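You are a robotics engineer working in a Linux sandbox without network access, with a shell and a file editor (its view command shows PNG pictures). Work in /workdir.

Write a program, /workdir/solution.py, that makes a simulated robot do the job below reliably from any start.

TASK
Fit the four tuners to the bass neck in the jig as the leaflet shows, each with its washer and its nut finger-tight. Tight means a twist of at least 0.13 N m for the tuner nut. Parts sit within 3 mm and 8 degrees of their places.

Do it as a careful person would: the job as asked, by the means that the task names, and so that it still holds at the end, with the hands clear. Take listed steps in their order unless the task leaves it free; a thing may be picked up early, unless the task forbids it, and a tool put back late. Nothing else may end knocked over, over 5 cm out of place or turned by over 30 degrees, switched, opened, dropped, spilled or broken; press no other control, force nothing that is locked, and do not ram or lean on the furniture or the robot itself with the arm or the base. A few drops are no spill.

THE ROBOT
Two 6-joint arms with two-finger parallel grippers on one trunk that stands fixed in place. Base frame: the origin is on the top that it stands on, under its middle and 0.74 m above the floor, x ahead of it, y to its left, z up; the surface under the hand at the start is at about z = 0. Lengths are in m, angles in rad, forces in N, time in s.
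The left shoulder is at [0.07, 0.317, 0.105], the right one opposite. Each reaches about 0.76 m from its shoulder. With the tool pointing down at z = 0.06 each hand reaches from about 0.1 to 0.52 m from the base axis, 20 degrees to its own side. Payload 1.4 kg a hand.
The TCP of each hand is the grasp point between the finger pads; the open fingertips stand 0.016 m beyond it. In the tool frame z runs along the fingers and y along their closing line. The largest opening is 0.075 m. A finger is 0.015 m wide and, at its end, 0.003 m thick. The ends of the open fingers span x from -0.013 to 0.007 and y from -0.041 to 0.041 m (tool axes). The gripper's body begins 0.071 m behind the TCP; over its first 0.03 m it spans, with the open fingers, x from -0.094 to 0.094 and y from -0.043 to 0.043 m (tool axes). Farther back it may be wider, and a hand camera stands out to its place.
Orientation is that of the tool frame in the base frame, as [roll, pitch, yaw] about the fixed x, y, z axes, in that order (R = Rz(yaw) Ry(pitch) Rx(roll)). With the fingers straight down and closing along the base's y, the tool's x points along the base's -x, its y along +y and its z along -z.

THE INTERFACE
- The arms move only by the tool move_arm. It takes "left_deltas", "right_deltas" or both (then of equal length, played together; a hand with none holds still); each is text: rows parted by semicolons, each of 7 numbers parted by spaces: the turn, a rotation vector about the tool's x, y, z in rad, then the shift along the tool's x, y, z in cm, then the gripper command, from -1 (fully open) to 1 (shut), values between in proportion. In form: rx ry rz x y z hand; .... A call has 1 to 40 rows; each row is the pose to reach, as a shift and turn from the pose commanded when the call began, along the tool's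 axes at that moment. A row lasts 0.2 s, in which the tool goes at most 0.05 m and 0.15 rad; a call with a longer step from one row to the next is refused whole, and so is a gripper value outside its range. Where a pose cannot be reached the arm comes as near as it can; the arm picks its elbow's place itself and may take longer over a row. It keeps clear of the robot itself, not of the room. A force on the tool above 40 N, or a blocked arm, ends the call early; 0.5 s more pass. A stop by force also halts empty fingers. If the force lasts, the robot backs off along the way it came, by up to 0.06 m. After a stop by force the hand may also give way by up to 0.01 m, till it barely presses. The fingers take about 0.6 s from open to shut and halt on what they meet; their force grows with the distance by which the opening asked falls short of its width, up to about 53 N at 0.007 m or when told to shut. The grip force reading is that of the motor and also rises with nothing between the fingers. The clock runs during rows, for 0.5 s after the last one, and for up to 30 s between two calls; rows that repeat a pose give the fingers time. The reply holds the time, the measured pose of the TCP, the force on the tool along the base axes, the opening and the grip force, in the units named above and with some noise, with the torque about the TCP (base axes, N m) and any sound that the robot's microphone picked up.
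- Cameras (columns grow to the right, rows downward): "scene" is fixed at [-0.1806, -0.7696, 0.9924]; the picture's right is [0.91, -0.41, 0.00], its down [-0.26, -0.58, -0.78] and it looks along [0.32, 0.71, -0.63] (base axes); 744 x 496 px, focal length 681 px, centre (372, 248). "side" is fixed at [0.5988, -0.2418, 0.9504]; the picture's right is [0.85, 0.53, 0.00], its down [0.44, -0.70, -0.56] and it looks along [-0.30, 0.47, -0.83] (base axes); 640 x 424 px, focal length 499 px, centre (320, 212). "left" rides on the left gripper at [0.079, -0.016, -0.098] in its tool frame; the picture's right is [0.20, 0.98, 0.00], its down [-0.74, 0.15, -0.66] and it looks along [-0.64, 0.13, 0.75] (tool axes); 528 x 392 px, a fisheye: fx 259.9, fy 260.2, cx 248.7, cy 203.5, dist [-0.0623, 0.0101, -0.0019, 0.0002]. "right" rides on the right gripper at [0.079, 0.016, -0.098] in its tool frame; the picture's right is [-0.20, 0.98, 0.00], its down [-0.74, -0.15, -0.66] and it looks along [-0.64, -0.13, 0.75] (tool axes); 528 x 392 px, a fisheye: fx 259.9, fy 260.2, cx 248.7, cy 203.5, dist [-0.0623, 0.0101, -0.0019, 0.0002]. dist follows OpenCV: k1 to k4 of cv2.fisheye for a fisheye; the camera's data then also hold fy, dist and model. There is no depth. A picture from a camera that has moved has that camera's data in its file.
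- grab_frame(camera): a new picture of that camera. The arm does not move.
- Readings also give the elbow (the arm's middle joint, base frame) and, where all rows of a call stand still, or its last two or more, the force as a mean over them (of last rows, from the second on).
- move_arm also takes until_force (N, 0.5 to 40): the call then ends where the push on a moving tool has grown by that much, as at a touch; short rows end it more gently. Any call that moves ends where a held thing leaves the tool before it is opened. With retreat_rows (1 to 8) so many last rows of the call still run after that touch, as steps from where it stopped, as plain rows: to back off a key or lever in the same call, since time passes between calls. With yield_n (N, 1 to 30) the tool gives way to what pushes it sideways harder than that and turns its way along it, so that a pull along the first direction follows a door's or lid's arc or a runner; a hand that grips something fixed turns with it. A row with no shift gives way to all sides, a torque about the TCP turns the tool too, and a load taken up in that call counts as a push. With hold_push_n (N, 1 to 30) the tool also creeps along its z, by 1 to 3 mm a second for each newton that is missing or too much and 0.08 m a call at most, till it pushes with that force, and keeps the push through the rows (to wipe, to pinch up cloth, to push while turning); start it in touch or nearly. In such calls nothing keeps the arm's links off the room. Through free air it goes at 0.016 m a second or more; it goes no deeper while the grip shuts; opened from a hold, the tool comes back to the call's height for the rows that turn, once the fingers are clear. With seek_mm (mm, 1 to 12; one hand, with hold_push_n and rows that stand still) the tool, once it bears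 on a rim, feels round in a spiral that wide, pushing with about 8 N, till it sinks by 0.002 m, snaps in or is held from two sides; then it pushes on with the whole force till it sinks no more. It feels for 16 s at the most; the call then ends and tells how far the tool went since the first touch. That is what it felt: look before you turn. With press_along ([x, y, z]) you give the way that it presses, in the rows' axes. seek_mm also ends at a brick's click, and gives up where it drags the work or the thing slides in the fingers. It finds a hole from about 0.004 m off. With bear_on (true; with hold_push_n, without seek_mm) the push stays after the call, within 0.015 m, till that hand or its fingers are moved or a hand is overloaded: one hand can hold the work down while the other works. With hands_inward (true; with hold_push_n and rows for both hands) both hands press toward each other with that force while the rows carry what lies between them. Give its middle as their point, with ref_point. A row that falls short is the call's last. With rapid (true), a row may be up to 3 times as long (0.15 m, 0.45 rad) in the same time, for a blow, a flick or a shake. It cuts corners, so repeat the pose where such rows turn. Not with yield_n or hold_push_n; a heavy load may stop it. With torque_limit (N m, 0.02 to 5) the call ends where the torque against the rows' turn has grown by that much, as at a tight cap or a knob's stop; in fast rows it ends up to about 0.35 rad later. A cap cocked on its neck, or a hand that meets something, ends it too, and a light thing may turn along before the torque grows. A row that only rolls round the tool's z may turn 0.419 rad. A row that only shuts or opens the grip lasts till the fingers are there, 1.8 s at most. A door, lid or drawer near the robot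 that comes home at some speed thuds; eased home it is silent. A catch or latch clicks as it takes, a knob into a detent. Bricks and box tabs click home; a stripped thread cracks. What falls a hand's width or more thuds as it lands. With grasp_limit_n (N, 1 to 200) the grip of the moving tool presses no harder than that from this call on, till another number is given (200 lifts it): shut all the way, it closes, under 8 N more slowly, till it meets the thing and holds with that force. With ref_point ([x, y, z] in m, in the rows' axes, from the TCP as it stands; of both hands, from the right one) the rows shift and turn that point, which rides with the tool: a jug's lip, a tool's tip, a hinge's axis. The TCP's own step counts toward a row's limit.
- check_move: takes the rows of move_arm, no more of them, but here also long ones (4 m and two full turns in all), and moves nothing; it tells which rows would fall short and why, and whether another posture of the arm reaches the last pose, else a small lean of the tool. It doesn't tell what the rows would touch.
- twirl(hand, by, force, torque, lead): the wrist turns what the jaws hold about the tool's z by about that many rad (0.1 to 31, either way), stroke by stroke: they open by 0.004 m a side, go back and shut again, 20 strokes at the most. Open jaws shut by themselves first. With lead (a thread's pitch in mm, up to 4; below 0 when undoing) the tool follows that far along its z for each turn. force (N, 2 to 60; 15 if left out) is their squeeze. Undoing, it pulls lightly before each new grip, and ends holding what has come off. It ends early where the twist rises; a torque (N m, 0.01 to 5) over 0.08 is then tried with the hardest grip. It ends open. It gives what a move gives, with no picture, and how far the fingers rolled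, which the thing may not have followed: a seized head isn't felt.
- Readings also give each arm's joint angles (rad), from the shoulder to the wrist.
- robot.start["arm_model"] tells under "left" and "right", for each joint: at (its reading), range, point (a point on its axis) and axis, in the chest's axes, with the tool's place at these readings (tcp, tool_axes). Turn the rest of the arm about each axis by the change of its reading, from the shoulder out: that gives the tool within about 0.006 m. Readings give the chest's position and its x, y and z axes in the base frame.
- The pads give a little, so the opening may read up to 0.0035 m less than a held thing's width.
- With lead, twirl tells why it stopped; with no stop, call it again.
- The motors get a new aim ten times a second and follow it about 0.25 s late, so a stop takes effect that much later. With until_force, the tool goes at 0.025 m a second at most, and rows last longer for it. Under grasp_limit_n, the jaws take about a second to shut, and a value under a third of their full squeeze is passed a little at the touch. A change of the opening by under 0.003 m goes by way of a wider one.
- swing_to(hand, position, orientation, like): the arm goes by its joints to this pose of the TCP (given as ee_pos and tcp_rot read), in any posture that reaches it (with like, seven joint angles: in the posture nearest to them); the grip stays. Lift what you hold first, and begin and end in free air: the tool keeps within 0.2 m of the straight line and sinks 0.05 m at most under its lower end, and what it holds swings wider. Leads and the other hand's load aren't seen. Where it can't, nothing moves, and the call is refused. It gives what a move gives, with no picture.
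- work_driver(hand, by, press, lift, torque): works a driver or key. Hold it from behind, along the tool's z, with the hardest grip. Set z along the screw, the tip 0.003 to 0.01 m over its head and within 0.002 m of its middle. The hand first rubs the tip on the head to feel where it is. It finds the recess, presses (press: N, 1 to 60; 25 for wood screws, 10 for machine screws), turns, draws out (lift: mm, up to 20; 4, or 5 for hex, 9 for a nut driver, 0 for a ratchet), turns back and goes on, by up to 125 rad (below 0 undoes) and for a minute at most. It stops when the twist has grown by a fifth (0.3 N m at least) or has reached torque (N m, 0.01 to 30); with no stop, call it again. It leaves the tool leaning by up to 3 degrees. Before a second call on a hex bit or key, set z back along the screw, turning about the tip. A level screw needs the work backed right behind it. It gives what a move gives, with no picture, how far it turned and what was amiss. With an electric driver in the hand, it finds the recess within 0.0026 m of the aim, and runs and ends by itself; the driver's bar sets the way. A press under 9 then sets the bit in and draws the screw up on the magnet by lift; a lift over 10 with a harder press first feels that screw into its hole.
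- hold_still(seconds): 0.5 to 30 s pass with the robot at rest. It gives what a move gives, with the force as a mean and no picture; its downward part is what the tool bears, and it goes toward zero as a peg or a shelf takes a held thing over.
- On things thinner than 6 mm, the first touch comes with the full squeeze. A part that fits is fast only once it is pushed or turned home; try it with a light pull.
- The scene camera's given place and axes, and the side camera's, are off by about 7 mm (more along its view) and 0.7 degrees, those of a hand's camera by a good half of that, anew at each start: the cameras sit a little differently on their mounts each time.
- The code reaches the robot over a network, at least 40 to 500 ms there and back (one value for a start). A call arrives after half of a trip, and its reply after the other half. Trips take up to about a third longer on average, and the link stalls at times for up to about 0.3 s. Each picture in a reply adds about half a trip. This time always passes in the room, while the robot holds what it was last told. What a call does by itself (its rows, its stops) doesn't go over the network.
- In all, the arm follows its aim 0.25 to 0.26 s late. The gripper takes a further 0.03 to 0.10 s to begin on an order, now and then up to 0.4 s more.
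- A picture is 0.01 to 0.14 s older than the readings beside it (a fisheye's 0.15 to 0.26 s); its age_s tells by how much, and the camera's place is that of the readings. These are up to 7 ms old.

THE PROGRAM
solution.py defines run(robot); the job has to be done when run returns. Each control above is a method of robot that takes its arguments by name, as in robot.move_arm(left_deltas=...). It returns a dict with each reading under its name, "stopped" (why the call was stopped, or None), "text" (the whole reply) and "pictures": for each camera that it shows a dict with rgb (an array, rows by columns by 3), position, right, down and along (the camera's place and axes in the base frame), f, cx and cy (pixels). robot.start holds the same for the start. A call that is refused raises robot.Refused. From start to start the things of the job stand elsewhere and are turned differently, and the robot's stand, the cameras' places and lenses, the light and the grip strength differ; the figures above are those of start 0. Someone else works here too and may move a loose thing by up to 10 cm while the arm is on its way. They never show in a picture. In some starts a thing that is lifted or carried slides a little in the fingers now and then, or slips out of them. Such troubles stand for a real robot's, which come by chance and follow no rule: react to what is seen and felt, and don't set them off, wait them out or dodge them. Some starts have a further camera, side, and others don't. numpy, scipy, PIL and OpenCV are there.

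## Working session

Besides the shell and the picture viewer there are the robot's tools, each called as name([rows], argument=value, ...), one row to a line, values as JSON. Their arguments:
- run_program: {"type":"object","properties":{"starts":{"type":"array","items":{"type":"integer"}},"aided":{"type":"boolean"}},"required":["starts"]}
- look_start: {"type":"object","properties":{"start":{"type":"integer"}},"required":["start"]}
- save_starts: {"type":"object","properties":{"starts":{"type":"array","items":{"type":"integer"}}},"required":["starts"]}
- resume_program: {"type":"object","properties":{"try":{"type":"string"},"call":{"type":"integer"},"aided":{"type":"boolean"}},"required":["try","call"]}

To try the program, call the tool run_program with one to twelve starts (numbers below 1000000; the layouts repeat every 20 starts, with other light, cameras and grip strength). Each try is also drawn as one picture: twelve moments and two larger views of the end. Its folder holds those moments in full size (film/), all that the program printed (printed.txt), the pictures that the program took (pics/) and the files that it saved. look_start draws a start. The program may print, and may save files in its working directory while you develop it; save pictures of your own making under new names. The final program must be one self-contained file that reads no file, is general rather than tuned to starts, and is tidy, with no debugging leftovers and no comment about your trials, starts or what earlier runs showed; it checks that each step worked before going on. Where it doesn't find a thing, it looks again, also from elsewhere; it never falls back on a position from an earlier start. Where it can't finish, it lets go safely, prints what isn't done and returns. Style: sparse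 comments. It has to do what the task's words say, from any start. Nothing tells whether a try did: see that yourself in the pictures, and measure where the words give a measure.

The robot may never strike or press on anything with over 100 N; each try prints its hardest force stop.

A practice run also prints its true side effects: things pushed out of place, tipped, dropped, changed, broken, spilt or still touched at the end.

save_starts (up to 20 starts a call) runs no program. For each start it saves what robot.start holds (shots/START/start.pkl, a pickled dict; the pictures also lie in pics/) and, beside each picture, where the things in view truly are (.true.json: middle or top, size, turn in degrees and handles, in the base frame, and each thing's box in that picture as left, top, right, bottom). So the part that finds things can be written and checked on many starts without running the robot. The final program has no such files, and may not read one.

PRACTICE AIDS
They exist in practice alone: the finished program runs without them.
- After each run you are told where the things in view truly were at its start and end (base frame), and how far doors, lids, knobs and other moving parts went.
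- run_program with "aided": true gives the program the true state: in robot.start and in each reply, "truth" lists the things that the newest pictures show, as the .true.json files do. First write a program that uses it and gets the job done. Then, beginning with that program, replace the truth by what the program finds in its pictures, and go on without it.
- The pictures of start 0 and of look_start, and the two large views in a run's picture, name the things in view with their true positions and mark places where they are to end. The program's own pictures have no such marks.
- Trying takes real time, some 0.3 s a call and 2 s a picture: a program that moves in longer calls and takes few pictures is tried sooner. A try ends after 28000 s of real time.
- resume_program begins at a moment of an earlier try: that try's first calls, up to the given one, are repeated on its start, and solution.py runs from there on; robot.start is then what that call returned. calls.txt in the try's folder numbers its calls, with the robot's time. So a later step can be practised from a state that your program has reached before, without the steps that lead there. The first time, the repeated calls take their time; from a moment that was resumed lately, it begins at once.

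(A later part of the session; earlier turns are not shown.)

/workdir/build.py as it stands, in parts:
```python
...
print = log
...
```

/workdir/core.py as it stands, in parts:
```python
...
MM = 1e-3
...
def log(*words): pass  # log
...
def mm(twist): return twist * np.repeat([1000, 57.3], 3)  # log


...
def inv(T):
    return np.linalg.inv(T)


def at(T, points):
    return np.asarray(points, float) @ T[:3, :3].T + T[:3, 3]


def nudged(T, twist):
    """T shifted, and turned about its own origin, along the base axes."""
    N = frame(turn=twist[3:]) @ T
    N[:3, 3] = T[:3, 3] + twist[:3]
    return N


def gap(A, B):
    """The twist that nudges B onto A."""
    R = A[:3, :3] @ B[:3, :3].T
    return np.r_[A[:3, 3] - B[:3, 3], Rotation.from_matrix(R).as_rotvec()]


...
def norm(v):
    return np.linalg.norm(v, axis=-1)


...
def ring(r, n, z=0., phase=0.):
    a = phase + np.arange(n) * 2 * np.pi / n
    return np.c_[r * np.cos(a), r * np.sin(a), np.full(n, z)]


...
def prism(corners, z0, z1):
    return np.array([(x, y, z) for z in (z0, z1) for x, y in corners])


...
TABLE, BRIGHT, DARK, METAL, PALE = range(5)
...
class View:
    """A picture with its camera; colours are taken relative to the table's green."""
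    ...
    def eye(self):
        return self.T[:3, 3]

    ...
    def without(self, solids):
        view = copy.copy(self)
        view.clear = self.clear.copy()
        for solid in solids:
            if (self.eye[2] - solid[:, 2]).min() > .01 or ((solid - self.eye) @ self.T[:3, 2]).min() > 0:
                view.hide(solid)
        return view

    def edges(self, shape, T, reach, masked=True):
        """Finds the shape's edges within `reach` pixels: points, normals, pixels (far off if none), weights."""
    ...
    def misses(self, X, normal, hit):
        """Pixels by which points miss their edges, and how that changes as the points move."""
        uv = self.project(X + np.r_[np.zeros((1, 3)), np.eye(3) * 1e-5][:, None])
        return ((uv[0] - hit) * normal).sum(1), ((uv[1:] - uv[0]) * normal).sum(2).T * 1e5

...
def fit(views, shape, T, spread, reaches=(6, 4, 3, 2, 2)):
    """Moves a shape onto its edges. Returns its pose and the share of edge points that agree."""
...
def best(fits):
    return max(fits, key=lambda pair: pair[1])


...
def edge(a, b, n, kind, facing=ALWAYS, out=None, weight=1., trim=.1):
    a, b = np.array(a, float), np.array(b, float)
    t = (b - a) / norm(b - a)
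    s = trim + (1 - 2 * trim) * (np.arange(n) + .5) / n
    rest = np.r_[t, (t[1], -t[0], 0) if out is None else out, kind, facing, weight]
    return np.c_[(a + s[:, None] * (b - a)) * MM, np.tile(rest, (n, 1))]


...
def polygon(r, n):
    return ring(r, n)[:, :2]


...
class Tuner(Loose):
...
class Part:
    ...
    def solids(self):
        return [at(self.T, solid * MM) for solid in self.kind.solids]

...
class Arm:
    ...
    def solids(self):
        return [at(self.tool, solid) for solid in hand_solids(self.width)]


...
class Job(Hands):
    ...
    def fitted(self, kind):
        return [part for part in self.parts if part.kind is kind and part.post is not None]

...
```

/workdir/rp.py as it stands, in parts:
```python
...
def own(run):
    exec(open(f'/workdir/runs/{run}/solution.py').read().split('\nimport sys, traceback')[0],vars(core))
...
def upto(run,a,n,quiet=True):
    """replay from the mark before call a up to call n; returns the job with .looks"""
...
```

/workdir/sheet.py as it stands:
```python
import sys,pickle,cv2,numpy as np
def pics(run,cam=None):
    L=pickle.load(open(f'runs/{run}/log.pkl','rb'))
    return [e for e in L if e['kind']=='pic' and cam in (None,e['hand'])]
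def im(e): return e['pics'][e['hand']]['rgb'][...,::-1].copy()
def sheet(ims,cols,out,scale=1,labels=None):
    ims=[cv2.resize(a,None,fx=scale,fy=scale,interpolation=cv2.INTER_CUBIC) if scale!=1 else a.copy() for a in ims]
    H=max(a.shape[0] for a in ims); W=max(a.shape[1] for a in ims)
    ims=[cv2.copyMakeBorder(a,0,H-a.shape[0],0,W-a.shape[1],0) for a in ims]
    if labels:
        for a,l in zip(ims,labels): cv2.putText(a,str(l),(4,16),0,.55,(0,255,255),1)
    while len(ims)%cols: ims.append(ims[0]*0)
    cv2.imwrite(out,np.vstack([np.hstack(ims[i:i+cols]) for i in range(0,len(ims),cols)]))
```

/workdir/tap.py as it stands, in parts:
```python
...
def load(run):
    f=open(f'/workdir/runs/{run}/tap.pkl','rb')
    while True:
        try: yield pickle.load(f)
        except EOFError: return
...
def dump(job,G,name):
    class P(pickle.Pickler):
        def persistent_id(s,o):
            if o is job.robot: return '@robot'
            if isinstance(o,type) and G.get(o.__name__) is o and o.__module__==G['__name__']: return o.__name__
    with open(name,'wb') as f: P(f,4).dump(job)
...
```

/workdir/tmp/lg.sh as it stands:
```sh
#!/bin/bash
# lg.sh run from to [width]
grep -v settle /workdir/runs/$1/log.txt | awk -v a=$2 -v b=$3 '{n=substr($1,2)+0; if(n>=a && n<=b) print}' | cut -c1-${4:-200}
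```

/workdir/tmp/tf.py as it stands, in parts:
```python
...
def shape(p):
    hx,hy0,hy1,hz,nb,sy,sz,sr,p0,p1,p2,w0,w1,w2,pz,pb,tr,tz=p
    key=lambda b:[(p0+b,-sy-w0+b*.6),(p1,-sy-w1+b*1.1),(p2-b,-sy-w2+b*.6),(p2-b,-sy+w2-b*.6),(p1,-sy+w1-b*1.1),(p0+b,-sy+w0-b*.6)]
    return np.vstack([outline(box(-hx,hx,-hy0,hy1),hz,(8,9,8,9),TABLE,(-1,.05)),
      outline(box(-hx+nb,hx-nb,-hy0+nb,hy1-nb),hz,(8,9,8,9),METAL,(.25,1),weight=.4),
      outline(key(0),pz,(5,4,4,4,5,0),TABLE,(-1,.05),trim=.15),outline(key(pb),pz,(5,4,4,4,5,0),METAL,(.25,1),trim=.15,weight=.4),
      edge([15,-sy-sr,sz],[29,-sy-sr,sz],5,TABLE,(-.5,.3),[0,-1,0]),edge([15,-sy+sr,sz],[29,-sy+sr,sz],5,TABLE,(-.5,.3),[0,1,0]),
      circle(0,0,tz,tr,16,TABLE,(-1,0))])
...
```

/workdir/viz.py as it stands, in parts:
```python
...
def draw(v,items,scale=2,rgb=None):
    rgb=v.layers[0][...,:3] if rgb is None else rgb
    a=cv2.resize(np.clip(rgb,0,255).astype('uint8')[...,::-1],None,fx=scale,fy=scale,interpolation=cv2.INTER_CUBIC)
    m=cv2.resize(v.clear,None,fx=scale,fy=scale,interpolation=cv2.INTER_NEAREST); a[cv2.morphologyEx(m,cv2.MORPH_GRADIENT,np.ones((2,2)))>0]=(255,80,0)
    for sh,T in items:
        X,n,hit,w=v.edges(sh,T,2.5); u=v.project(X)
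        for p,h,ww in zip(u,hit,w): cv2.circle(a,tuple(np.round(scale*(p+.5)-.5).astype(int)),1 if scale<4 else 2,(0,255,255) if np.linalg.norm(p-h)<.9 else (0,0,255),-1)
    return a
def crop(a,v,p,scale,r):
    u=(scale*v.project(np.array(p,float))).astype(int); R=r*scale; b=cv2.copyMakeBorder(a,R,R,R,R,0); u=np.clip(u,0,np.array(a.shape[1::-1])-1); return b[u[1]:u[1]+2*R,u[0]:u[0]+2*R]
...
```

```bash
cd /workdir; tmp/lg.sh 019_start38 0 400 150 | grep -vE "look (left|right)|confirm|  down|  put|  grip|  to " ; tmp/lg.sh 019_start32 1425 1460 250
```

```text
[5 8] right jig [ 252. -176.] 0.81
[11 16] neck [ 461.  -169.4] 0.98
[11 16] board [329.2  40.4] 0.99
[22 34] left jig [ 244. -188.] 0.77
[33 53] MARK survey
[33 53] parts W[316 -20  16] W[312  20  16] W[309  60  16] W[305 100  16] T[161 377  27] T[322 305  27] T[327 196  27] T[399 407  27] N[273 366   4] N
[33 53] shift tuner left 0.3 [327.  196.2  -0. ] 0
[39 63]  hold 0.8 [ 0.4 -0.2 -0.2  0.1 -0.2 -1.4] 12.5
[41 67]  hold 0.73 [ 1.5  1.2 33.   0.   1.2  1.6] 9.5
[44 71] fetch tuner right 0.66 [158.7  89.    0. ] 0
[52 89]  hold 0.8 [-2.1 -0.1 13.9 -1.2  1.7 -0.4] 9.6
[54 95]  hold 0.85 [-0.4  0.4 -0.2  1.  -0.6  0.3] 9.6
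[61 115]  home 1 1 [ 1.1 -1.4 -0.2 -0.5 -0.4  0. ] [-0.8  0.5  0.6]
[64 118] MARK seat_tuner
[64 118] shift tuner left 0.3 [322.3 304.9  -0. ] 0
[71 131]  hold 0.87 [-0.5 -0.4 -0.2 -0.3  0.5 -0.5] 12.4
[73 136]  hold 0.88 [-0.7  1.3  4.7  0.8  0.4 -1.4] 12.4
[76 140] fetch tuner right 0.64 [159.3  89.2   0. ] 0
[84 159]  hold 0.75 [-0.1 -0.2 -0.1 -0.6  2.5  0.8] 12.4
[86 164]  hold 0.88 [-1.2  0.3 -0.1  0.4 -1.  -0.3] 12.4
[92 180]  home 3 1 [ 0.7 -0.6 -1.2 -0.1 -0.3 -0.1] [-1.1 -0.2 -1.3]
[95 184] MARK seat_tuner
[95 184] shift tuner left 0.42 [161.3 376.8  -0. ] 0
[102 198]  hold 0.88 [-1.1  0.3 -0.1  0.2  1.  -0. ] 12.8
[104 202]  hold 0.91 [-0.3  0.2  0.1  0.2  0.   0.3] 12.8
[107 207] fetch tuner right 0.92 [158.7  88.9   0. ] 0
[114 221]  hold 0.73 [ 0.2  0.4  0.1  0.9  1.4 -0. ] 12.7
[116 226]  hold 0.83 [ 0.2 -0.2  0.   0.6 -0.5  0. ] 12.7
[122 242]  home 2 1 [ 0.  -1.1 -1.  -0.4 -0.1 -0.1] [ 0.1 -0.2  0.9]
[125 246] MARK seat_tuner
[125 246] shift tuner left 1.15 [398.9 407.4   0. ] 0
[129 256] Trouble: a tuner is no longer where it was.
[131 258] MARK recover
[131 258] seek [398.9 407.4  27. ]
[138 269] MARK seek
[138 269] parts W[316 -20  16] W[312  20  16] W[309  60  16] W[305 100  16] N[273 366   4] N[243 193  13] N[167 154   4] N[186 -38   3] T[382 368  27]
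[138 269] shift tuner left 0.33 [382.2 368.1  -0. ] 0
[144 279]  hold 0.94 [ 0.1  0.1  0.   0.2 -0.5  1.1] 12.6
[146 285]  hold 0.8 [ 0.1  0.2  0.   0.5  1.  -0.1] 12.6
[149 290] fetch tuner right 1.18 [160.3  88.7   0. ] 0
[157 309]  hold 0.81 [ 0.  -0.3 -0.1 -2.2  0.4 -0.4] 12.5
[159 314]  hold 0.77 [ 0.2  0.  -0.  -1.1 -0.1 -0.5] 12.5
[164 326]  home 0 1 [ 0.7 -1.2 -0.  -0.3 -0.1 -0. ] [0.  2.2 1.1]
[167 330] MARK seat_tuner
[167 330] shift nut left 0.34 [243.4 193.4  10. ] 0
[174 346]  hold 0.73 [-1.8  0.2 -0.4 -0.4 -0.7 -0.1] 18.1
[179 355] MARK tidy
[184 364]  tuner 2 0.98 [-0.1  0.  -0.   0.   0.   0.6]
[184 364]  tuner 3 0.64 [-0.5  2.2 -0.  -0.  -0.  -1. ]
[184 364]  tuner 1 0.55 [ 0.   1.6 -0.   0.  -0.  -2.1]
[184 364]  tuner 0 0.94 [-0.7 -0.2 -0.   0.   0.   0.1]
[185 366] MARK check_tuners
[185 366] fetch tuner right 0.34 [ 227.9 -161.    12. ] 0
[191 376]  hold 0.77 [ 0.  -0.1  0.2  0.6  0.9  1.7] 12.7
[193 378]  hold 0.96 [ 0.4 -0.2 -0.  -0.3 -0.3  0.5] 12.7
[198 391]  home 3 -1 [ 0.4 -0.1 -0.4  0.  -0.4 -0.2] [ 0.5 -0.1  0.7]
[201 395] MARK seat_tuner
[205 401]  tuner 2 0.96 [ 0.  -0.  -0.   0.   0.   0.6]
[205 401]  tuner 3 0.63 [-0.7  2.  -0.   0.  -0.  -0.3]
[205 401]  tuner 1 0.58 [ 0.1  1.8 -0.  -0.  -0.  -2.4]
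[205 401]  tuner 0 0.93 [-0.7 -0.4 -0.   0.   0.   0.4]
[206 403] MARK check_tuners
[206 403] fetch tuner right 0.25 [ 228.2 -160.9   12. ] 0
[212 412]  hold 0.65 [-1.7  0.4  3.8  0.4  1.   0.8] 12.8
[214 414]  hold 0.58 [-1.3  0.6  3.3 -1.2  0.7 -0.6] 12.8
[220 430]  home 3 -1 [-0.   0.8 -1.4  0.3 -0.2  0.1] [ 0.7  0.8 -1. ]
[223 434] MARK seat_tuner
[227 439]  tuner 2 0.95 [-0.1 -0.1 -0.   0.   0.   0.6]
[227 439]  tuner 3 0.94 [ 1.7  1.3 -0.   0.  -0.  -1. ]
[227 439]  tuner 1 0.53 [ 0.  -0.2  0.  -0.  -0.   0.1]
[227 439]  tuner 0 0.92 [-0.8 -0.4 -0.   0.   0.   0.1]
[228 440] MARK check_tuners
[230 442] neck grasp -0.5886913504208637 [ -0.  202.1  21. ] 14.999999999999995
[241 462]  neck left 0.89 [ 1.  -0.4 -0.2  0.   0.2  0. ] on jig [208.7   1.1  22.4   0.2   0.7   0.1] [-2.4  1.7 -5.1]
[243 465]  neck left 0.8 [ 0.3 -0.6 -0.4 -0.3 -0.3 -0.2] on jig [109.9   0.7  51.1  -0.1   0.5  -0. ] [ 3.2 -1.7 -3. ]
[245 469]  neck left 0.83 [-0.2  0.5  0.3  0.3  0.3  0.2] on jig [-0.3  1.8 84.7  0.7  0.6  0.2] [ 2.5 -2.2 -2.8]
[246 469]  neck right 0.85 [-0.1  0.3 -0.8 -0.3  0.6 -0.1] on jig [-0.7  2.1 84.8  0.4  1.2  0.1] [ 2.5 -2.2 -2.8]
[246 469] level 0.072
[249 477]  neck right 0.86 [ 0.6  0.4  0.1 -0.1 -0.   0.1] on jig [-0.9  0.7 70.5  0.2  0.2 -0.2] [ 0.7 -1.4 -2.5]
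[252 484]  neck right 0.86 [-0.2 -0.1  0.3  0.   0.2 -0.1] on jig [-0.1 -1.2 72.5 -0.1  0.1 -0.1] [ 0.  -0.1 -3.2]
[254 488]  neck right 0.88 [ 0.2 -0.  -0.2 -0.1  0.   0.1] on jig [-0.  -0.3 71.7 -0.1  0.   0.1] [-0.3 -0.9 -2.7]
[254 488] level 0.06
[256 491]  neck right 0.85 [-1.1 -0.7 -0.2  0.  -0.1 -0.2] on jig [-1.1 -0.4 61.9 -0.2 -0.3 -0.1] [-0.1  0.9 -3.4]
[256 491] level 0.051
[259 499]  neck right 0.85 [0.6 0.7 0.5 0.  0.2 0.2] on jig [-1.7 -0.7 51.7 -0.3  0.4 -0.2] [-0.9  0.9 -4.6]
[262 506]  neck right 0.87 [-0.1 -0.6 -0.1 -0.1 -0.  -0.2] on jig [-0.3  0.4 49.8  0.1 -0.1 -0.2] [-0.7  0.5 -3.9]
[262 506] level 0.042
[264 510]  neck right 0.84 [ 0.7 -0.1  0.3 -1.1 -0.   0.2] on jig [ 0.4 -1.1 47.3 -1.3 -0.1  0.1] [ 0.9 -1.3 -3.3]
[266 514]  neck right 0.85 [-0.7 -0.3  0.2 -0.2  0.2 -0. ] on jig [-0.1  0.3 40.7 -0.   0.3  0.4] [-0.4  0.5 -4.4]
[266 514] level 0.032
[269 521]  neck right 0.77 [ 0.3 -0.3 -0.1 -1.6  0.1  0.1] on jig [-0.4 -1.3 38.8 -1.7  0.2  0. ] [ 0.5 -0.1 -2.6]
[271 524]  neck right 0.73 [ 0.2  0.4 -0.6 -0.4  0.1 -0. ] on jig [-0.5 -1.2 34.1 -0.7  0.4  0.1] [ 0.6 -0.7 -2.4]
[271 524] level 0.022
[274 532]  neck right 0.68 [-0.5 -0.8  1.1 -0.4  0.2  0.1] on jig [-0.5 -1.6 30.9 -0.9  0.4  0.2] [-0.7  1.9  0.5]
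[277 539]  neck right 0.7 [-0.7 -0.8  0.1 -0.3 -0.  -0.2] on jig [-0.4 -1.6 31.  -0.9  0.1  0.2] [-2.2  0.6  2.4]
[277 539] Trouble: the headstock has caught on a tuner.
[284 553] MARK recover
[292 567] neck [ 459.4 -168.1] 0.98
[292 567] board [329.3  41.3] 0.98
[312 597] MARK survey
[312 597] parts W[316 -20  16] W[312  20  16] W[309  60  16] W[305 100  16] N[273 366   4] N[160  90   4] N[167 154   4] N[186 -38   3]
[317 604]  tuner 2 0.96 [-0.3  0.2 -0.   0.   0.  -0. ]
[317 604]  tuner 3 0.48 [ 0.6 -4.   0.   0.   0.   0.1]
[317 604]  tuner 1 0.59 [-0.9  1.8 -0.  -0.  -0.  -2.7]
[317 604]  tuner 0 0.99 [-0.6 -0.1 -0.   0.   0.   0.1]
[318 606] MARK check_tuners
[318 606] fetch tuner right 0.0 [ 226.7 -154.8   12. ] 0
[324 615]  hold 0.35 [-1.2  0.4 -0.2 -0.9  0.3  1.3] 12.9
[326 617]  hold 0.39 [-1.1  0.4 -0.3 -0.9  0.6  1.5] 12.9
[326 617] Trouble: a tuner sits oddly in the fingers.
[328 620]  hold 0.46 [-1.3  0.4 -0.2 -1.4  0.   1.3] 12.9
[333 627] MARK recover
[333 627] fetch tuner right 0.15 [ 230.4 -218.6   12. ] 0
[339 636]  hold 0.89 [-0.5  0.4  0.1  0.9  0.7 -1.2] 12.7
[341 639]  hold 0.95 [-0.1 -0.1  0.   0.8 -0.5 -0.4] 12.7
[348 659]  home 1 1 [ 0.4 -1.9  0.1 -0.3 -0.2  0.2] [ 0.7 -0.1  0.1]
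[351 662] MARK seat_tuner
[351 662] fetch tuner right 0.11 [150.2 -89.5   0. ] 0
[357 672]  hold 0.73 [-0.2 -0.1 -0.3 -1.7 -1.3  0.1] 12.7
[359 675]  hold 0.75 [-0.3  0.6 -0.1 -1.1  0.2 -1.1] 12.7
[365 691]  home 3 1 [ 0.7 -1.7  2.3 -0.4 -0.2  0.5] [0.1 1.7 2. ]
[368 695]  hold 0.74 [-0.3 -0.4  0.2  0.4  0.2  0.8] 12.7
[373 708]  home 3 -1 [-0.5 -0.5  0.1 -0.  -0.2 -0.1] [1.1 0.6 1.5]
[376 711] MARK seat_tuner
[380 718]  tuner 2 0.95 [-0.3 -0.1 -0.   0.   0.   0. ]
[380 718]  tuner 3 0.58 [-0.3  1.9 -0.  -0.  -0.  -2.3]
[380 718]  tuner 1 0.57 [-0.2 -0.3 -0.  -0.  -0.  -1. ]
[380 718]  tuner 0 0.95 [-0.7 -0.4 -0.   0.   0.  -0.1]
[381 719] MARK check_tuners
[383 721] neck grasp -0.7778978221991063 [ -0.  203.5  21.1] 19.999999999999993
[393 737]  neck left 0.87 [ 1.4  0.6  0.  -0.   0.2  0.1] on jig [205.6   3.7  16.7   0.4   1.   -0.4] [-1.3  0.4 -5.2]
[395 740]  neck left 0.8 [ 0.1 -0.4 -0.2 -0.2 -0.1 -0.2] on jig [110.    1.7  50.7   0.2   1.    0.2] [ 2.8 -0.5 -3.4]
[397 744]  neck left 0.81 [-0.1  0.5  0.2  0.2  0.   0.2] on jig [ 1.5  1.9 83.5  0.7  0.5  0.4] [ 1.8 -1.3 -2.9]
[398 744]  neck right 0.84 [ 0.2  0.  -1.1 -0.2  0.5 -0.1] on jig [ 1.3  1.9 83.1  0.5  1.   0.3] [ 1.8 -1.3 -2.9]
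[398 744] level 0.072
[1425 3032] look left {'neck', 'board'}  [-0.1 -0.  -0.1  0.   0.  -0. ]
[1427 3034] look left {'board'}  [ 0.  -0.   0.1 -0.  -0.   0. ]
[1429 3037] look left {'neck'}  [-0.1  0.2 -0.1  0.   0.   0. ]
[1431 3040] look left set()  [0. 0. 0. 0. 0. 0.]
[1432 3043] MARK seek
[1432 3043] parts N[291 404   4] N[390  -8  11] N[170 -40   4] N[166 122   4] W[  80 -205    1]
[1432 3043] shift washer left 4.28 [  80.3 -204.7   -0. ] 0
[1433 3053] chest axes: [[1.0, 0.0, 0.0], [0.0, 1.0, 0.0], [0.0, 0.0, 1.0]] None [-0.1  6.8 -2.5]
[1433 3053] Trouble: the left arm stopped: out of reach.
[1435 3056] MARK recover
[1435 3056] shift washer left 4.22 [  80.3 -204.7   -0. ] 0
[1437 3061] chest axes: [[1.0, 0.0, 0.0], [0.0, 1.0, 0.0], [0.0, 0.0, 1.0]] None [ 1.8  6.  -2.3]
[1437 3061] Trouble: the left arm stopped: out of reach.
[1439 3064] MARK recover
[1439 3064] shift washer left 4.37 [  80.3 -204.7   -0. ] 0
[1441 3069] chest axes: [[1.0, 0.0, 0.0], [0.0, 1.0, 0.0], [0.0, 0.0, 1.0]] None [ 0.   6.3 -2. ]
[1441 3069] Trouble: the left arm stopped: out of reach.
[1443 3072] MARK recover
[1443 3072] shift washer left 4.45 [  80.3 -204.7   -0. ] 0
[1445 3077] chest axes: [[1.0, 0.0, 0.0], [0.0, 1.0, 0.0], [0.0, 0.0, 1.0]] None [-0.2 -0.7 -0.5]
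[1445 3077] Trouble: the left arm stopped: out of reach.
[1447 3080] MARK recover
[1447 3080] shift washer left 4.26 [  80.3 -204.7   -0. ] 0
[1447 3080] Trouble: a move was refused: it found no way there; nothing moved.
[1449 3085] MARK recover
[1450 3092] Not done: 1 washers to put on, 4 nuts to tighten.
[1450 3092] END
```

```bash
cd /workdir; cat viz.py | head -60; cat > tmp/ck2.py <<'E'
"""collect the check_tuners views"""
import sys,re; sys.path.insert(0,'/workdir')
from rp import *
own('019_start38'); out=[]
for s in (29,31,32,33,34,35,36,37,38):
    run=f'019_start{s}'
    for n in map(int,re.findall(r'^\[(\d+) \d+\] MARK check_tuners',open(f'runs/{run}/log.txt').read(),re.M)):
        b=upto(run,n-1,n-1); out.append((run,n,[v.__dict__|{'arm':None,'parts':None} for v in b.looks[-2:]],[(p.post,p.T) for p in b.fitted(core.Tuner)],b.jig)); print(run,n,len(b.looks))
pickle.dump(out,open('tmp/chk.pkl','wb'))
E
python tmp/ck2.py; ls -la tmp/chk.pkl
```

```text
from core import *
from sheet import sheet
def draw(v,items,scale=2,rgb=None):
    rgb=v.layers[0][...,:3] if rgb is None else rgb
    a=cv2.resize(np.clip(rgb,0,255).astype('uint8')[...,::-1],None,fx=scale,fy=scale,interpolation=cv2.INTER_CUBIC)
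    m=cv2.resize(v.clear,None,fx=scale,fy=scale,interpolation=cv2.INTER_NEAREST); a[cv2.morphologyEx(m,cv2.MORPH_GRADIENT,np.ones((2,2)))>0]=(255,80,0)
    for sh,T in items:
        X,n,hit,w=v.edges(sh,T,2.5); u=v.project(X)
        for p,h,ww in zip(u,hit,w): cv2.circle(a,tuple(np.round(scale*(p+.5)-.5).astype(int)),1 if scale<4 else 2,(0,255,255) if np.linalg.norm(p-h)<.9 else (0,0,255),-1)
    return a
def crop(a,v,p,scale,r):
    u=(scale*v.project(np.array(p,float))).astype(int); R=r*scale; b=cv2.copyMakeBorder(a,R,R,R,R,0); u=np.clip(u,0,np.array(a.shape[1::-1])-1); return b[u[1]:u[1]+2*R,u[0]:u[0]+2*R]
import pickle,json,glob
def views(st):
    L,P=pickle.load(open('/workdir/views.pkl','rb'))[st]; V=[]
    for d in L:
        v=View(d['pic']); v.T=d['T']; v.tool=d['tool']; v.hand=d['hand']; v.rgb=d['pic']['rgb']
        for s in hand_solids(d['w']): v.hide(at(v.tool,s))
        V.append(v)
    return V,P
def truth(st,name):
    T={}
    for f in glob.glob(f'/workdir/shots/{st%20}/pics/*.true.json'):
        for t in json.load(open(f))['things']:
            if t['name']==name: T[tuple(t['centre'])]=t
    return list(T.values())
def top(v,T,z,x0,x1,y0,y1,res=.125,grid=5):
    x,y=np.meshgrid(np.arange(x0,x1,res),np.arange(y1,y0,-res)); uv=v.project(at(T,np.dstack([x,y,x*0+z])*MM)).astype('f4')
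    a=cv2.remap(v.rgb,uv[...,0],uv[...,1],cv2.INTER_CUBIC)[...,::-1].copy()
    if grid:
        for gx in range(-500,500,grid):
            for gy in range(-500,500,grid):
                if x0<=gx<x1 and y0<gy<=y1: cv2.circle(a,(int((gx-x0)/res),int((y1-gy)/res)),2 if gx==0 or gy==0 else 1,(0,255,255) if gx%10==0 and gy%10==0 else (255,0,0),-1)
    return a
def toworld(st,P):
    nk=truth(st,'bass neck')[0]
    return P['neck']@inv(flat(*nk['centre'][:2],0,(nk['yaw']+90)*DEG)@flat(0,-.194))
019_start29 249 2
019_start31 227 2
019_start31 249 2
019_start31 271 2
019_start32 193 2
019_start32 214 2
019_start33 264 2
019_start34 173 2
019_start34 194 2
019_start35 213 2
019_start36 187 2
019_start37 221 2
019_start38 185 2
019_start38 206 2
019_start38 228 2
019_start38 318 2
019_start38 381 2
-rw-r--r-- 1 agent agent 480113232 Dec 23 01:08 tmp/chk.pkl
```

```bash
cd /workdir; python - <<'E'
import pickle
D=pickle.load(open('tmp/chk.pkl','rb'))
for r in D:
    for d in r[2]:
        for k in list(d):
            if k not in('T','rgb','clear','focal','centre','dist'): d.pop(k)
pickle.dump(D,open('tmp/chk.pkl','wb'))
E
cat > tmp/ck3.py <<'E'
import sys; sys.path.insert(0,'/workdir')
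from viz import *
D=pickle.load(open('/workdir/tmp/chk.pkl','rb'))
def mk(d):
    v=View(dict(position=d['T'][:3,3],right=d['T'][:3,0],down=d['T'][:3,1],along=d['T'][:3,2],f=d['focal'][0],fy=d['focal'][1],cx=d['centre'][0],cy=d['centre'][1],dist=d['dist'],model='fisheye',rgb=d['rgb'])); v.clear=d['clear']; v.rgb=d['rgb']; return v
if __name__=='__main__':
    ims=[]
    for i in map(int,sys.argv[1:]):
        run,n,V,P,jig=D[i]; V=[mk(d) for d in V]; P=dict(P)
        for post in (3,1):
            for v in V: ims.append(crop(draw(v,[(Tuner.shape,P[post])],5),v,at(P[post],(.015,-.005,.01)),5,42))
    sheet(ims,4,'v/a.png')
E
python tmp/ck3.py 12 14 15 9
```

```text
(no output)
```

View /workdir/v/a.png

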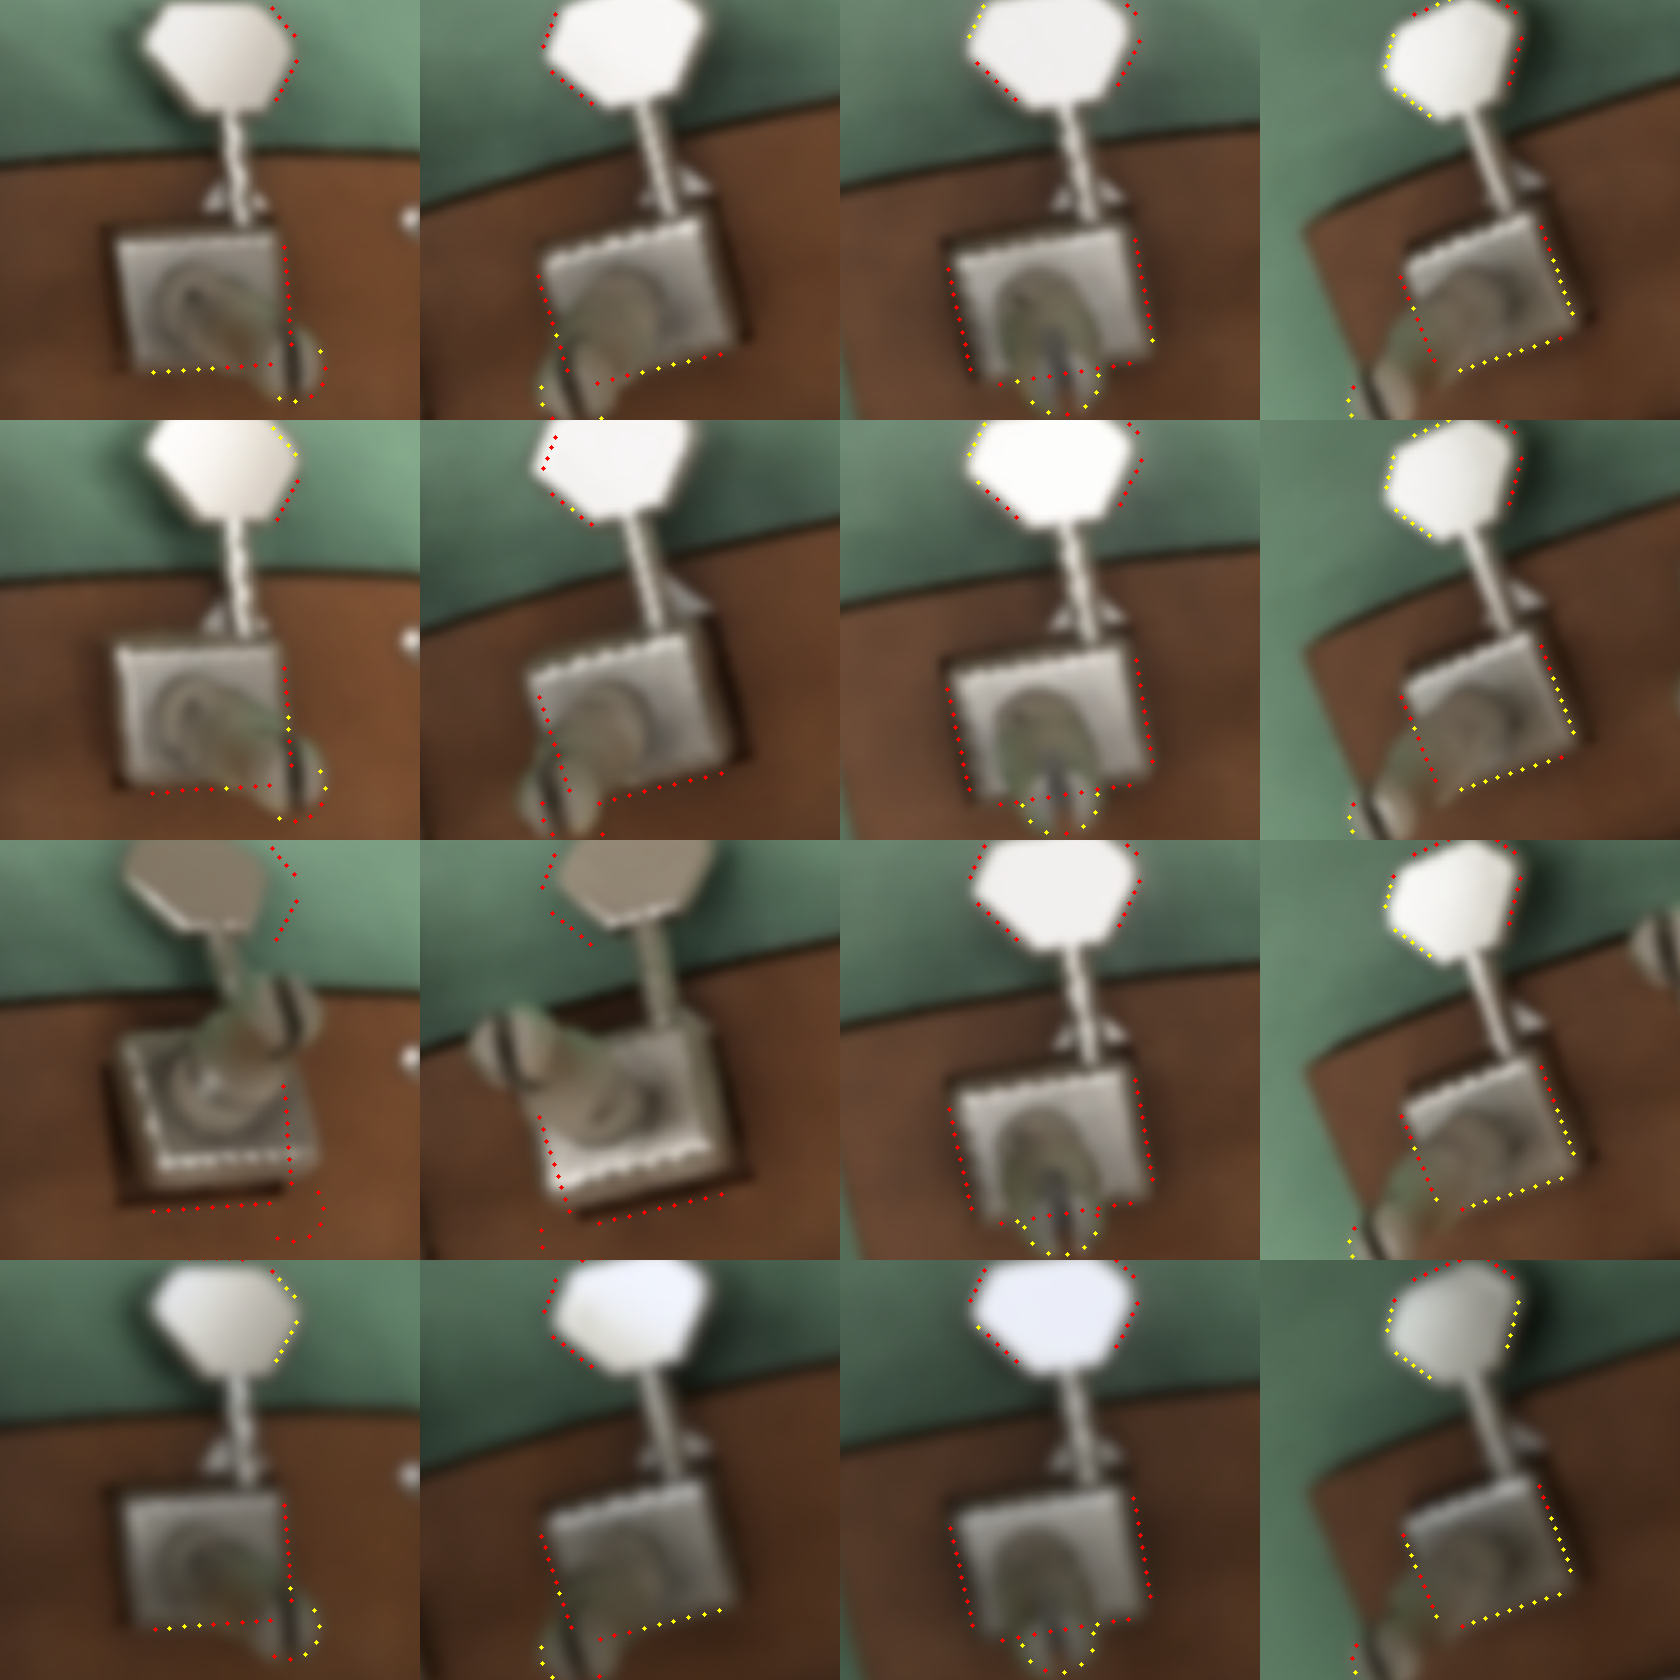

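```bash
cd /workdir; cat > tmp/ck4.py <<'E'
import sys; sys.path.insert(0,'/workdir'); sys.path.insert(0,'/workdir/tmp')
from ck3 import *
from collections import defaultdict
np.set_printoptions(precision=2,suppress=True,linewidth=190)
H=Tuner.housing; Pd=Tuner.paddle
E={f'h{i}':edge([*H[i],10.5],[*H[(i+1)%4],10.5],9,METAL) for i in range(4)}|{f'p{i}':edge([*Pd[i],9.3],[*Pd[i+1],9.3],5,METAL,trim=.15) for i in range(5)}
R=defaultdict(list)
for i,(run,n,V,P,jig) in enumerate(D):
    V=[mk(d) for d in V]
    for post,T in P:
        if (run[-2:],post) in (('38',3),('32',2)) and n>210 or (run[-2:],post)==('32',2): continue
        for v in V:
            v=v.without([at(T, prism(polygon(7.5, 8), 11, 54) * MM)])
            for k,sh in E.items():
                X,nn,hit,w=v.edges(sh,T,3.5)
                if len(X)<3: continue
                miss,slope=v.misses(X,nn,hit); out=T[:3,:3]@sh[0,6:9]; ok=abs(miss)<50
                if ok.sum()<3: continue
                ray=v.eye-X.mean(0); R[k].append((out@ray/norm(ray),np.median(-miss[ok]/(slope[ok]@out))/MM))
for k,r in R.items():
    r=np.array(r); s=k+': '
    for a in np.arange(-.7,.7,.1):
        m=(r[:,0]>=a)&(r[:,0]<a+.1)
        if m.sum()>2: s+=f'[{a+.05:.2f}] {np.median(r[m,1]):.1f}±{1.5*np.median(abs(r[m,1]-np.median(r[m,1]))):.1f} '
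    print(s)
E
python tmp/ck4.py
```

```text
h1: [-0.45] 0.4±0.4 [0.15] -1.0±0.5 [0.25] -1.0±0.3 
h2: [-0.45] -0.6±0.1 [-0.35] -0.5±0.4 [-0.25] -1.0±0.1 [-0.15] -0.5±0.5 [-0.05] -1.6±0.2 [0.05] 0.1±0.2 [0.25] -0.9±0.4 [0.35] -0.2±0.2 
h3: [-0.25] -0.2±0.5 [0.35] -0.4±0.2 
p0: [-0.35] -0.7±0.7 [0.15] 0.2±0.2 [0.25] -1.1±0.8 [0.35] 0.2±0.9 [0.45] 0.5±0.2 [0.55] 1.0±0.4 
p4: [-0.45] -0.2±0.3 [-0.35] -0.9±0.2 [-0.25] -1.0±0.4 [-0.05] 0.0±0.5 [0.05] 0.4±0.2 [0.25] -0.2±0.9 [0.55] 1.2±0.3 
h0: [-0.45] -0.3±0.4 [-0.35] -1.6±0.4 [-0.15] -0.1±0.2 [-0.05] -2.1±0.2 [0.05] 0.2±0.3 [0.15] -2.0±0.3 [0.25] -0.2±0.2 [0.35] -0.9±0.4 [0.45] -1.3±0.3 
p2: [-0.55] -0.7±0.2 [-0.05] -1.2±0.5 [0.05] -1.3±0.4 
p3: [-0.55] -0.1±0.4 [-0.45] -0.7±0.6 [-0.35] -0.4±0.5 [-0.25] -1.4±0.6 [-0.15] -1.1±0.4 [-0.05] -0.2±0.4 [0.05] -0.6±0.4 [0.25] -0.8±0.8 
p1: [-0.65] -0.7±0.3 [-0.35] -0.8±0.6 [-0.25] -0.8±0.2 [-0.15] -0.8±0.4 [-0.05] -1.6±0.1 [0.05] -1.3±0.2 [0.15] -1.1±0.4 [0.35] -1.2±0.5 
```

```bash
cd /workdir; cat > tmp/ck2.py <<'E'
"""collect the check_tuners views"""
import sys,re; sys.path.insert(0,'/workdir')
from rp import *
out=pickle.load(open('tmp/chk.pkl','rb'))[:17]; own('017_start25')
for s in (20,21,25,26,27):
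    run=f'017_start{s}'
    for n in list(map(int,re.findall(r'^\[(\d+) \d+\] MARK check_tuners',open(f'runs/{run}/log.txt').read(),re.M)))[:3]:
        b=upto(run,n-1,n-1); out.append((run,n,[{k:v.__dict__[k] for k in ('T','rgb','clear','focal','centre','dist')} for v in b.looks[-2:]],[(p.post,p.T) for p in b.fitted(core.Tuner)],b.jig)); print(run,n,len(b.looks))
pickle.dump(out,open('tmp/chk.pkl','wb'))
E
python tmp/ck2.py
cat > tmp/ck5.py <<'E'
import sys; sys.path.insert(0,'/workdir'); sys.path.insert(0,'/workdir/tmp')
from ck3 import *
np.set_printoptions(precision=1,suppress=True,linewidth=190)
def inset(shape,d):
    s=shape.copy(); m=s[:,2]<.02; s[m,:3]-=s[m,6:9]*d*MM; s[m,2]+=.3*d*MM; return s
for i,(run,n,V,P,jig) in enumerate(D):
    V=[mk(d) for d in V]; line=f'{i:2} {run[-2:]} {n}'
    for post,T0 in sorted(P,key=lambda p:p[0]):
        seen=[v.without([s for q,T in P if q!=post for s in Part(Tuner,T).solids()]+[at(T0, prism(polygon(6, 8), 11, 46) * MM)]) for v in V]
        F=[fit(seen,inset(Tuner.shape,d),nudged(T0,np.r_[sh,0,0,0]),Tuner.spread,(5,4,3,2,2,2))+(d,) for d in (0,.7,1.4) for sh in np.r_[ring(0,1),ring(.003,6)]]
        T,ag,d=best(F); g=mm(gap(inv(T0)@T,np.eye(4))); line+=f' | {ag:.2f} d{d} {g[0]:4.1f} {g[1]:4.1f} {g[5]:4.1f}'+('*' if norm(g[:2])>1.6 or ag<.5 else ' ')
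    print(line)
E
python tmp/ck5.py
```

```text
017_start20 173 2
017_start20 281 2
017_start20 307 2
017_start21 321 2
017_start21 384 2
017_start21 447 2
017_start25 259 2
017_start25 306 2
017_start25 353 2
017_start26 187 2
017_start27 220 2
017_start27 241 2
017_start27 278 2
 0 29 249 | 0.89 d0.7 -0.3  0.6 -0.6  | 0.67 d1.4 -0.3 -0.9  1.4  | 0.91 d0 -0.4 -0.2 -0.1  | 0.83 d1.4 -0.0  0.5 -0.3 
 1 31 227 | 0.95 d0 -0.6  0.3  0.2  | 0.75 d0.7 -0.3 -0.1  1.2  | 0.92 d0 -0.2 -0.3  1.0  | 0.93 d0.7 -0.5  0.2  1.2 
 2 31 249 | 0.95 d0 -0.6  0.2  0.3  | 0.77 d0.7 -0.1  0.1  1.0  | 0.94 d0 -0.3 -0.2  0.7  | 0.89 d0.7 -0.7  0.2 -0.9 
 3 31 271 | 0.96 d0 -0.6  0.2  0.3  | 0.75 d0.7 -0.2 -0.2  1.3  | 0.94 d0 -0.3 -0.2  0.8  | 0.98 d0.7 -0.7  0.2 -0.6 
 4 32 193 | 0.89 d0 -0.6 -0.3  0.3  | 0.78 d0.7 -0.6 -1.1  0.9  | 0.78 d0  0.4  0.2  1.0  | 0.95 d1.4 -0.3 -0.1  0.8 
 5 32 214 | 0.94 d0 -0.6 -0.2  0.2  | 0.83 d1.4 -0.4 -0.6  0.7  | 0.83 d0  0.2  0.2  1.3  | 0.93 d1.4 -0.9 -0.1 -0.5 
 6 33 264 | 0.92 d0 -0.7  0.2  0.4  | 0.76 d0.7 -0.3 -0.3  0.4  | 0.92 d0 -0.1 -0.1  0.4  | 0.94 d0.7 -0.9 -0.1  0.0 
 7 34 173 | 0.91 d0 -0.2 -0.2  0.8  | 0.75 d0.7 -0.2 -0.6  1.0  | 0.92 d0 -0.4  0.2  0.1  | 0.93 d1.4 -0.3  0.3  0.2 
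 8 34 194 | 0.95 d0 -0.0 -0.4  0.9  | 0.76 d1.4 -0.2  0.0  1.2  | 0.92 d0 -0.3  0.1  0.0  | 0.97 d0.7 -0.7  0.6 -0.6 
 9 35 213 | 0.94 d0 -0.7  0.3  0.1  | 0.75 d0.7 -0.9 -0.8  1.5  | 0.89 d0 -0.4  0.0  1.0  | 0.93 d1.4 -0.3  0.0 -0.8 
10 36 187 | 0.92 d0 -0.3  0.3 -0.1  | 0.83 d1.4 -0.1 -0.4  1.5  | 0.90 d0 -0.2  0.0 -0.6  | 0.94 d1.4 -0.2  0.2 -1.3 
11 37 221 | 0.90 d0 -0.4 -0.0 -1.1  | 0.72 d1.4 -0.7  0.1  0.5  | 0.93 d0 -0.3 -0.1  0.2  | 0.89 d1.4 -0.8 -0.2 -0.4 
12 38 185 | 0.95 d0 -0.7 -0.2  0.2  | 0.81 d1.4 -0.3 -0.2  2.0  | 0.92 d0 -0.2  0.0  0.5  | 0.89 d1.4 -0.0  0.3  0.1 
13 38 206 | 0.90 d0 -0.7 -0.3  0.4  | 0.78 d1.4 -0.3 -0.3  1.9  | 0.89 d0 -0.0 -0.0  0.5  | 0.90 d1.4 -0.4  0.3  0.4 
14 38 228 | 0.94 d0 -0.8 -0.3 -0.0  | 0.84 d1.4 -0.1  0.0  1.7  | 0.90 d0 -0.2 -0.1  0.6  | 0.98 d0  1.7  1.5 -1.2*
15 38 318 | 0.95 d0 -0.6  0.0  0.2  | 0.79 d1.4 -0.5 -0.1  1.1  | 0.92 d0 -0.4  0.2 -0.2  | 0.59 d0.7  0.8 -5.1  3.0*
16 38 381 | 0.94 d0 -0.8 -0.3 -0.1  | 0.80 d1.4  0.3  0.0  0.3  | 0.88 d0 -0.4 -0.2  0.0  | 0.90 d0.7 -0.4  0.5 -1.8 
17 20 173 | 0.54 d0  0.9  0.2 -1.6  | 0.68 d0.7 -0.8 -0.2  0.1  | 0.91 d0 -0.5  0.1  0.7  | 0.82 d1.4 -0.6  0.4  0.8 
18 20 281 | 0.51 d1.4 -0.3  0.0  0.8  | 0.66 d0.7 -1.4 -2.9  1.2* | 0.93 d0 -0.4  0.1  0.8  | 0.87 d1.4 -0.6  0.3  1.0 
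19 20 307 | 0.92 d0 -0.7 -0.4  0.1  | 0.70 d0.7 -1.3 -2.7  0.8* | 0.91 d0 -0.4  0.3  0.5  | 0.76 d1.4 -0.5  0.6  0.4 
20 21 321 | 0.91 d0 -0.5  0.4  1.0  | 0.78 d0.7 -0.9 -1.0  1.5  | 0.95 d0 -0.4  0.2  0.8  | 0.96 d0.7 -0.2 -0.3 -0.8 
21 21 384 | 0.92 d0 -0.4  0.7  0.5  | 0.58 d0.7 -2.9 -2.5  0.8* | 0.92 d0 -0.3  0.4  0.9  | 0.98 d0.7 -0.1 -0.5 -0.8 
22 21 447 | 0.93 d0 -0.4  0.5  0.6  | 0.80 d0.7 -0.5 -0.7 -0.7  | 0.93 d0 -0.3  0.3  0.9  | 1.00 d0.7 -0.0 -0.3 -0.9 
23 25 259 | 0.88 d0 -0.5 -0.3  0.5  | 0.83 d0.7 -1.4  4.2  1.1* | 0.90 d0 -0.3 -0.2  0.3  | 0.72 d0.7 -1.4  3.2  1.1*
24 25 306 | 0.89 d0 -0.5  0.1  0.1  | 0.85 d0.7 -1.4  4.2  1.2* | 0.87 d0 -0.3 -0.0  0.0  | 0.70 d0.7 -2.1  3.7  8.4*
25 25 353 | 0.90 d0 -0.5 -0.3  0.5  | 0.83 d0.7 -1.4  3.8  1.2* | 0.91 d0 -0.3 -0.0  0.5  | 0.80 d0.7 -1.6  3.6  1.6*
26 26 187 | 0.94 d0 -0.7 -0.4 -0.0  | 0.76 d0.7 -0.2 -0.4  0.8  | 0.93 d0 -0.5  0.2  0.8  | 0.92 d0.7 -0.2  0.2  0.6 
27 27 220 | 0.93 d0 -0.9 -0.2 -0.1  | 0.64 d1.4 -0.2 -0.0 -0.1  | 0.92 d0 -0.3  0.3  0.9  | 0.88 d1.4 -0.2 -0.1  0.2 
28 27 241 | 0.92 d0 -0.9 -0.2 -0.1  | 0.45 d1.4 -4.1 -3.0 -1.3* | 0.93 d0 -0.3  0.2  0.6  | 0.87 d1.4 -0.4 -0.3  0.6 
29 27 278 | 0.90 d0 -0.9 -0.3 -0.0  | 0.59 d1.4 -0.7 -0.4  0.2  | 0.91 d0 -0.2  0.1  0.7  | 0.87 d1.4 -0.6 -0.3  0.8 
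```

```bash
cd /workdir; cat > tmp/lk.py <<'E'
"""lk.py run:n ... : the looks at these calls with the model edges drawn"""
import sys; sys.path.insert(0,'/workdir')
from rp import *
ims=[]
for a in sys.argv[1:]:
    run,ns=a.split(':'); ns=[int(n) for n in ns.split(',')]; own(run); b=upto(run,ns[0]-1,ns[-1])
    for v in b.looks:
        if v.n in ns:
            m=v.without([s for p in v.parts for s in p.solids()]) if not os.environ.get('PARTS') else v
            im=draw(m,v.items+([(getattr(p.kind,'shape',None) if hasattr(p.kind,'shape') else p.kind.shapes[0],p.T) for p in v.parts] if os.environ.get('PARTS') else []),2); cv2.putText(im,f'{run[-3:]} {v.n}',(4,24),0,.8,(0,255,255),2); ims.append(im[:640,:1000])
sheet(ims,2,'v/a.png')
E
python tmp/lk.py 019_start33:268,270 019_start35:217,219
```

```text
(no output)
```

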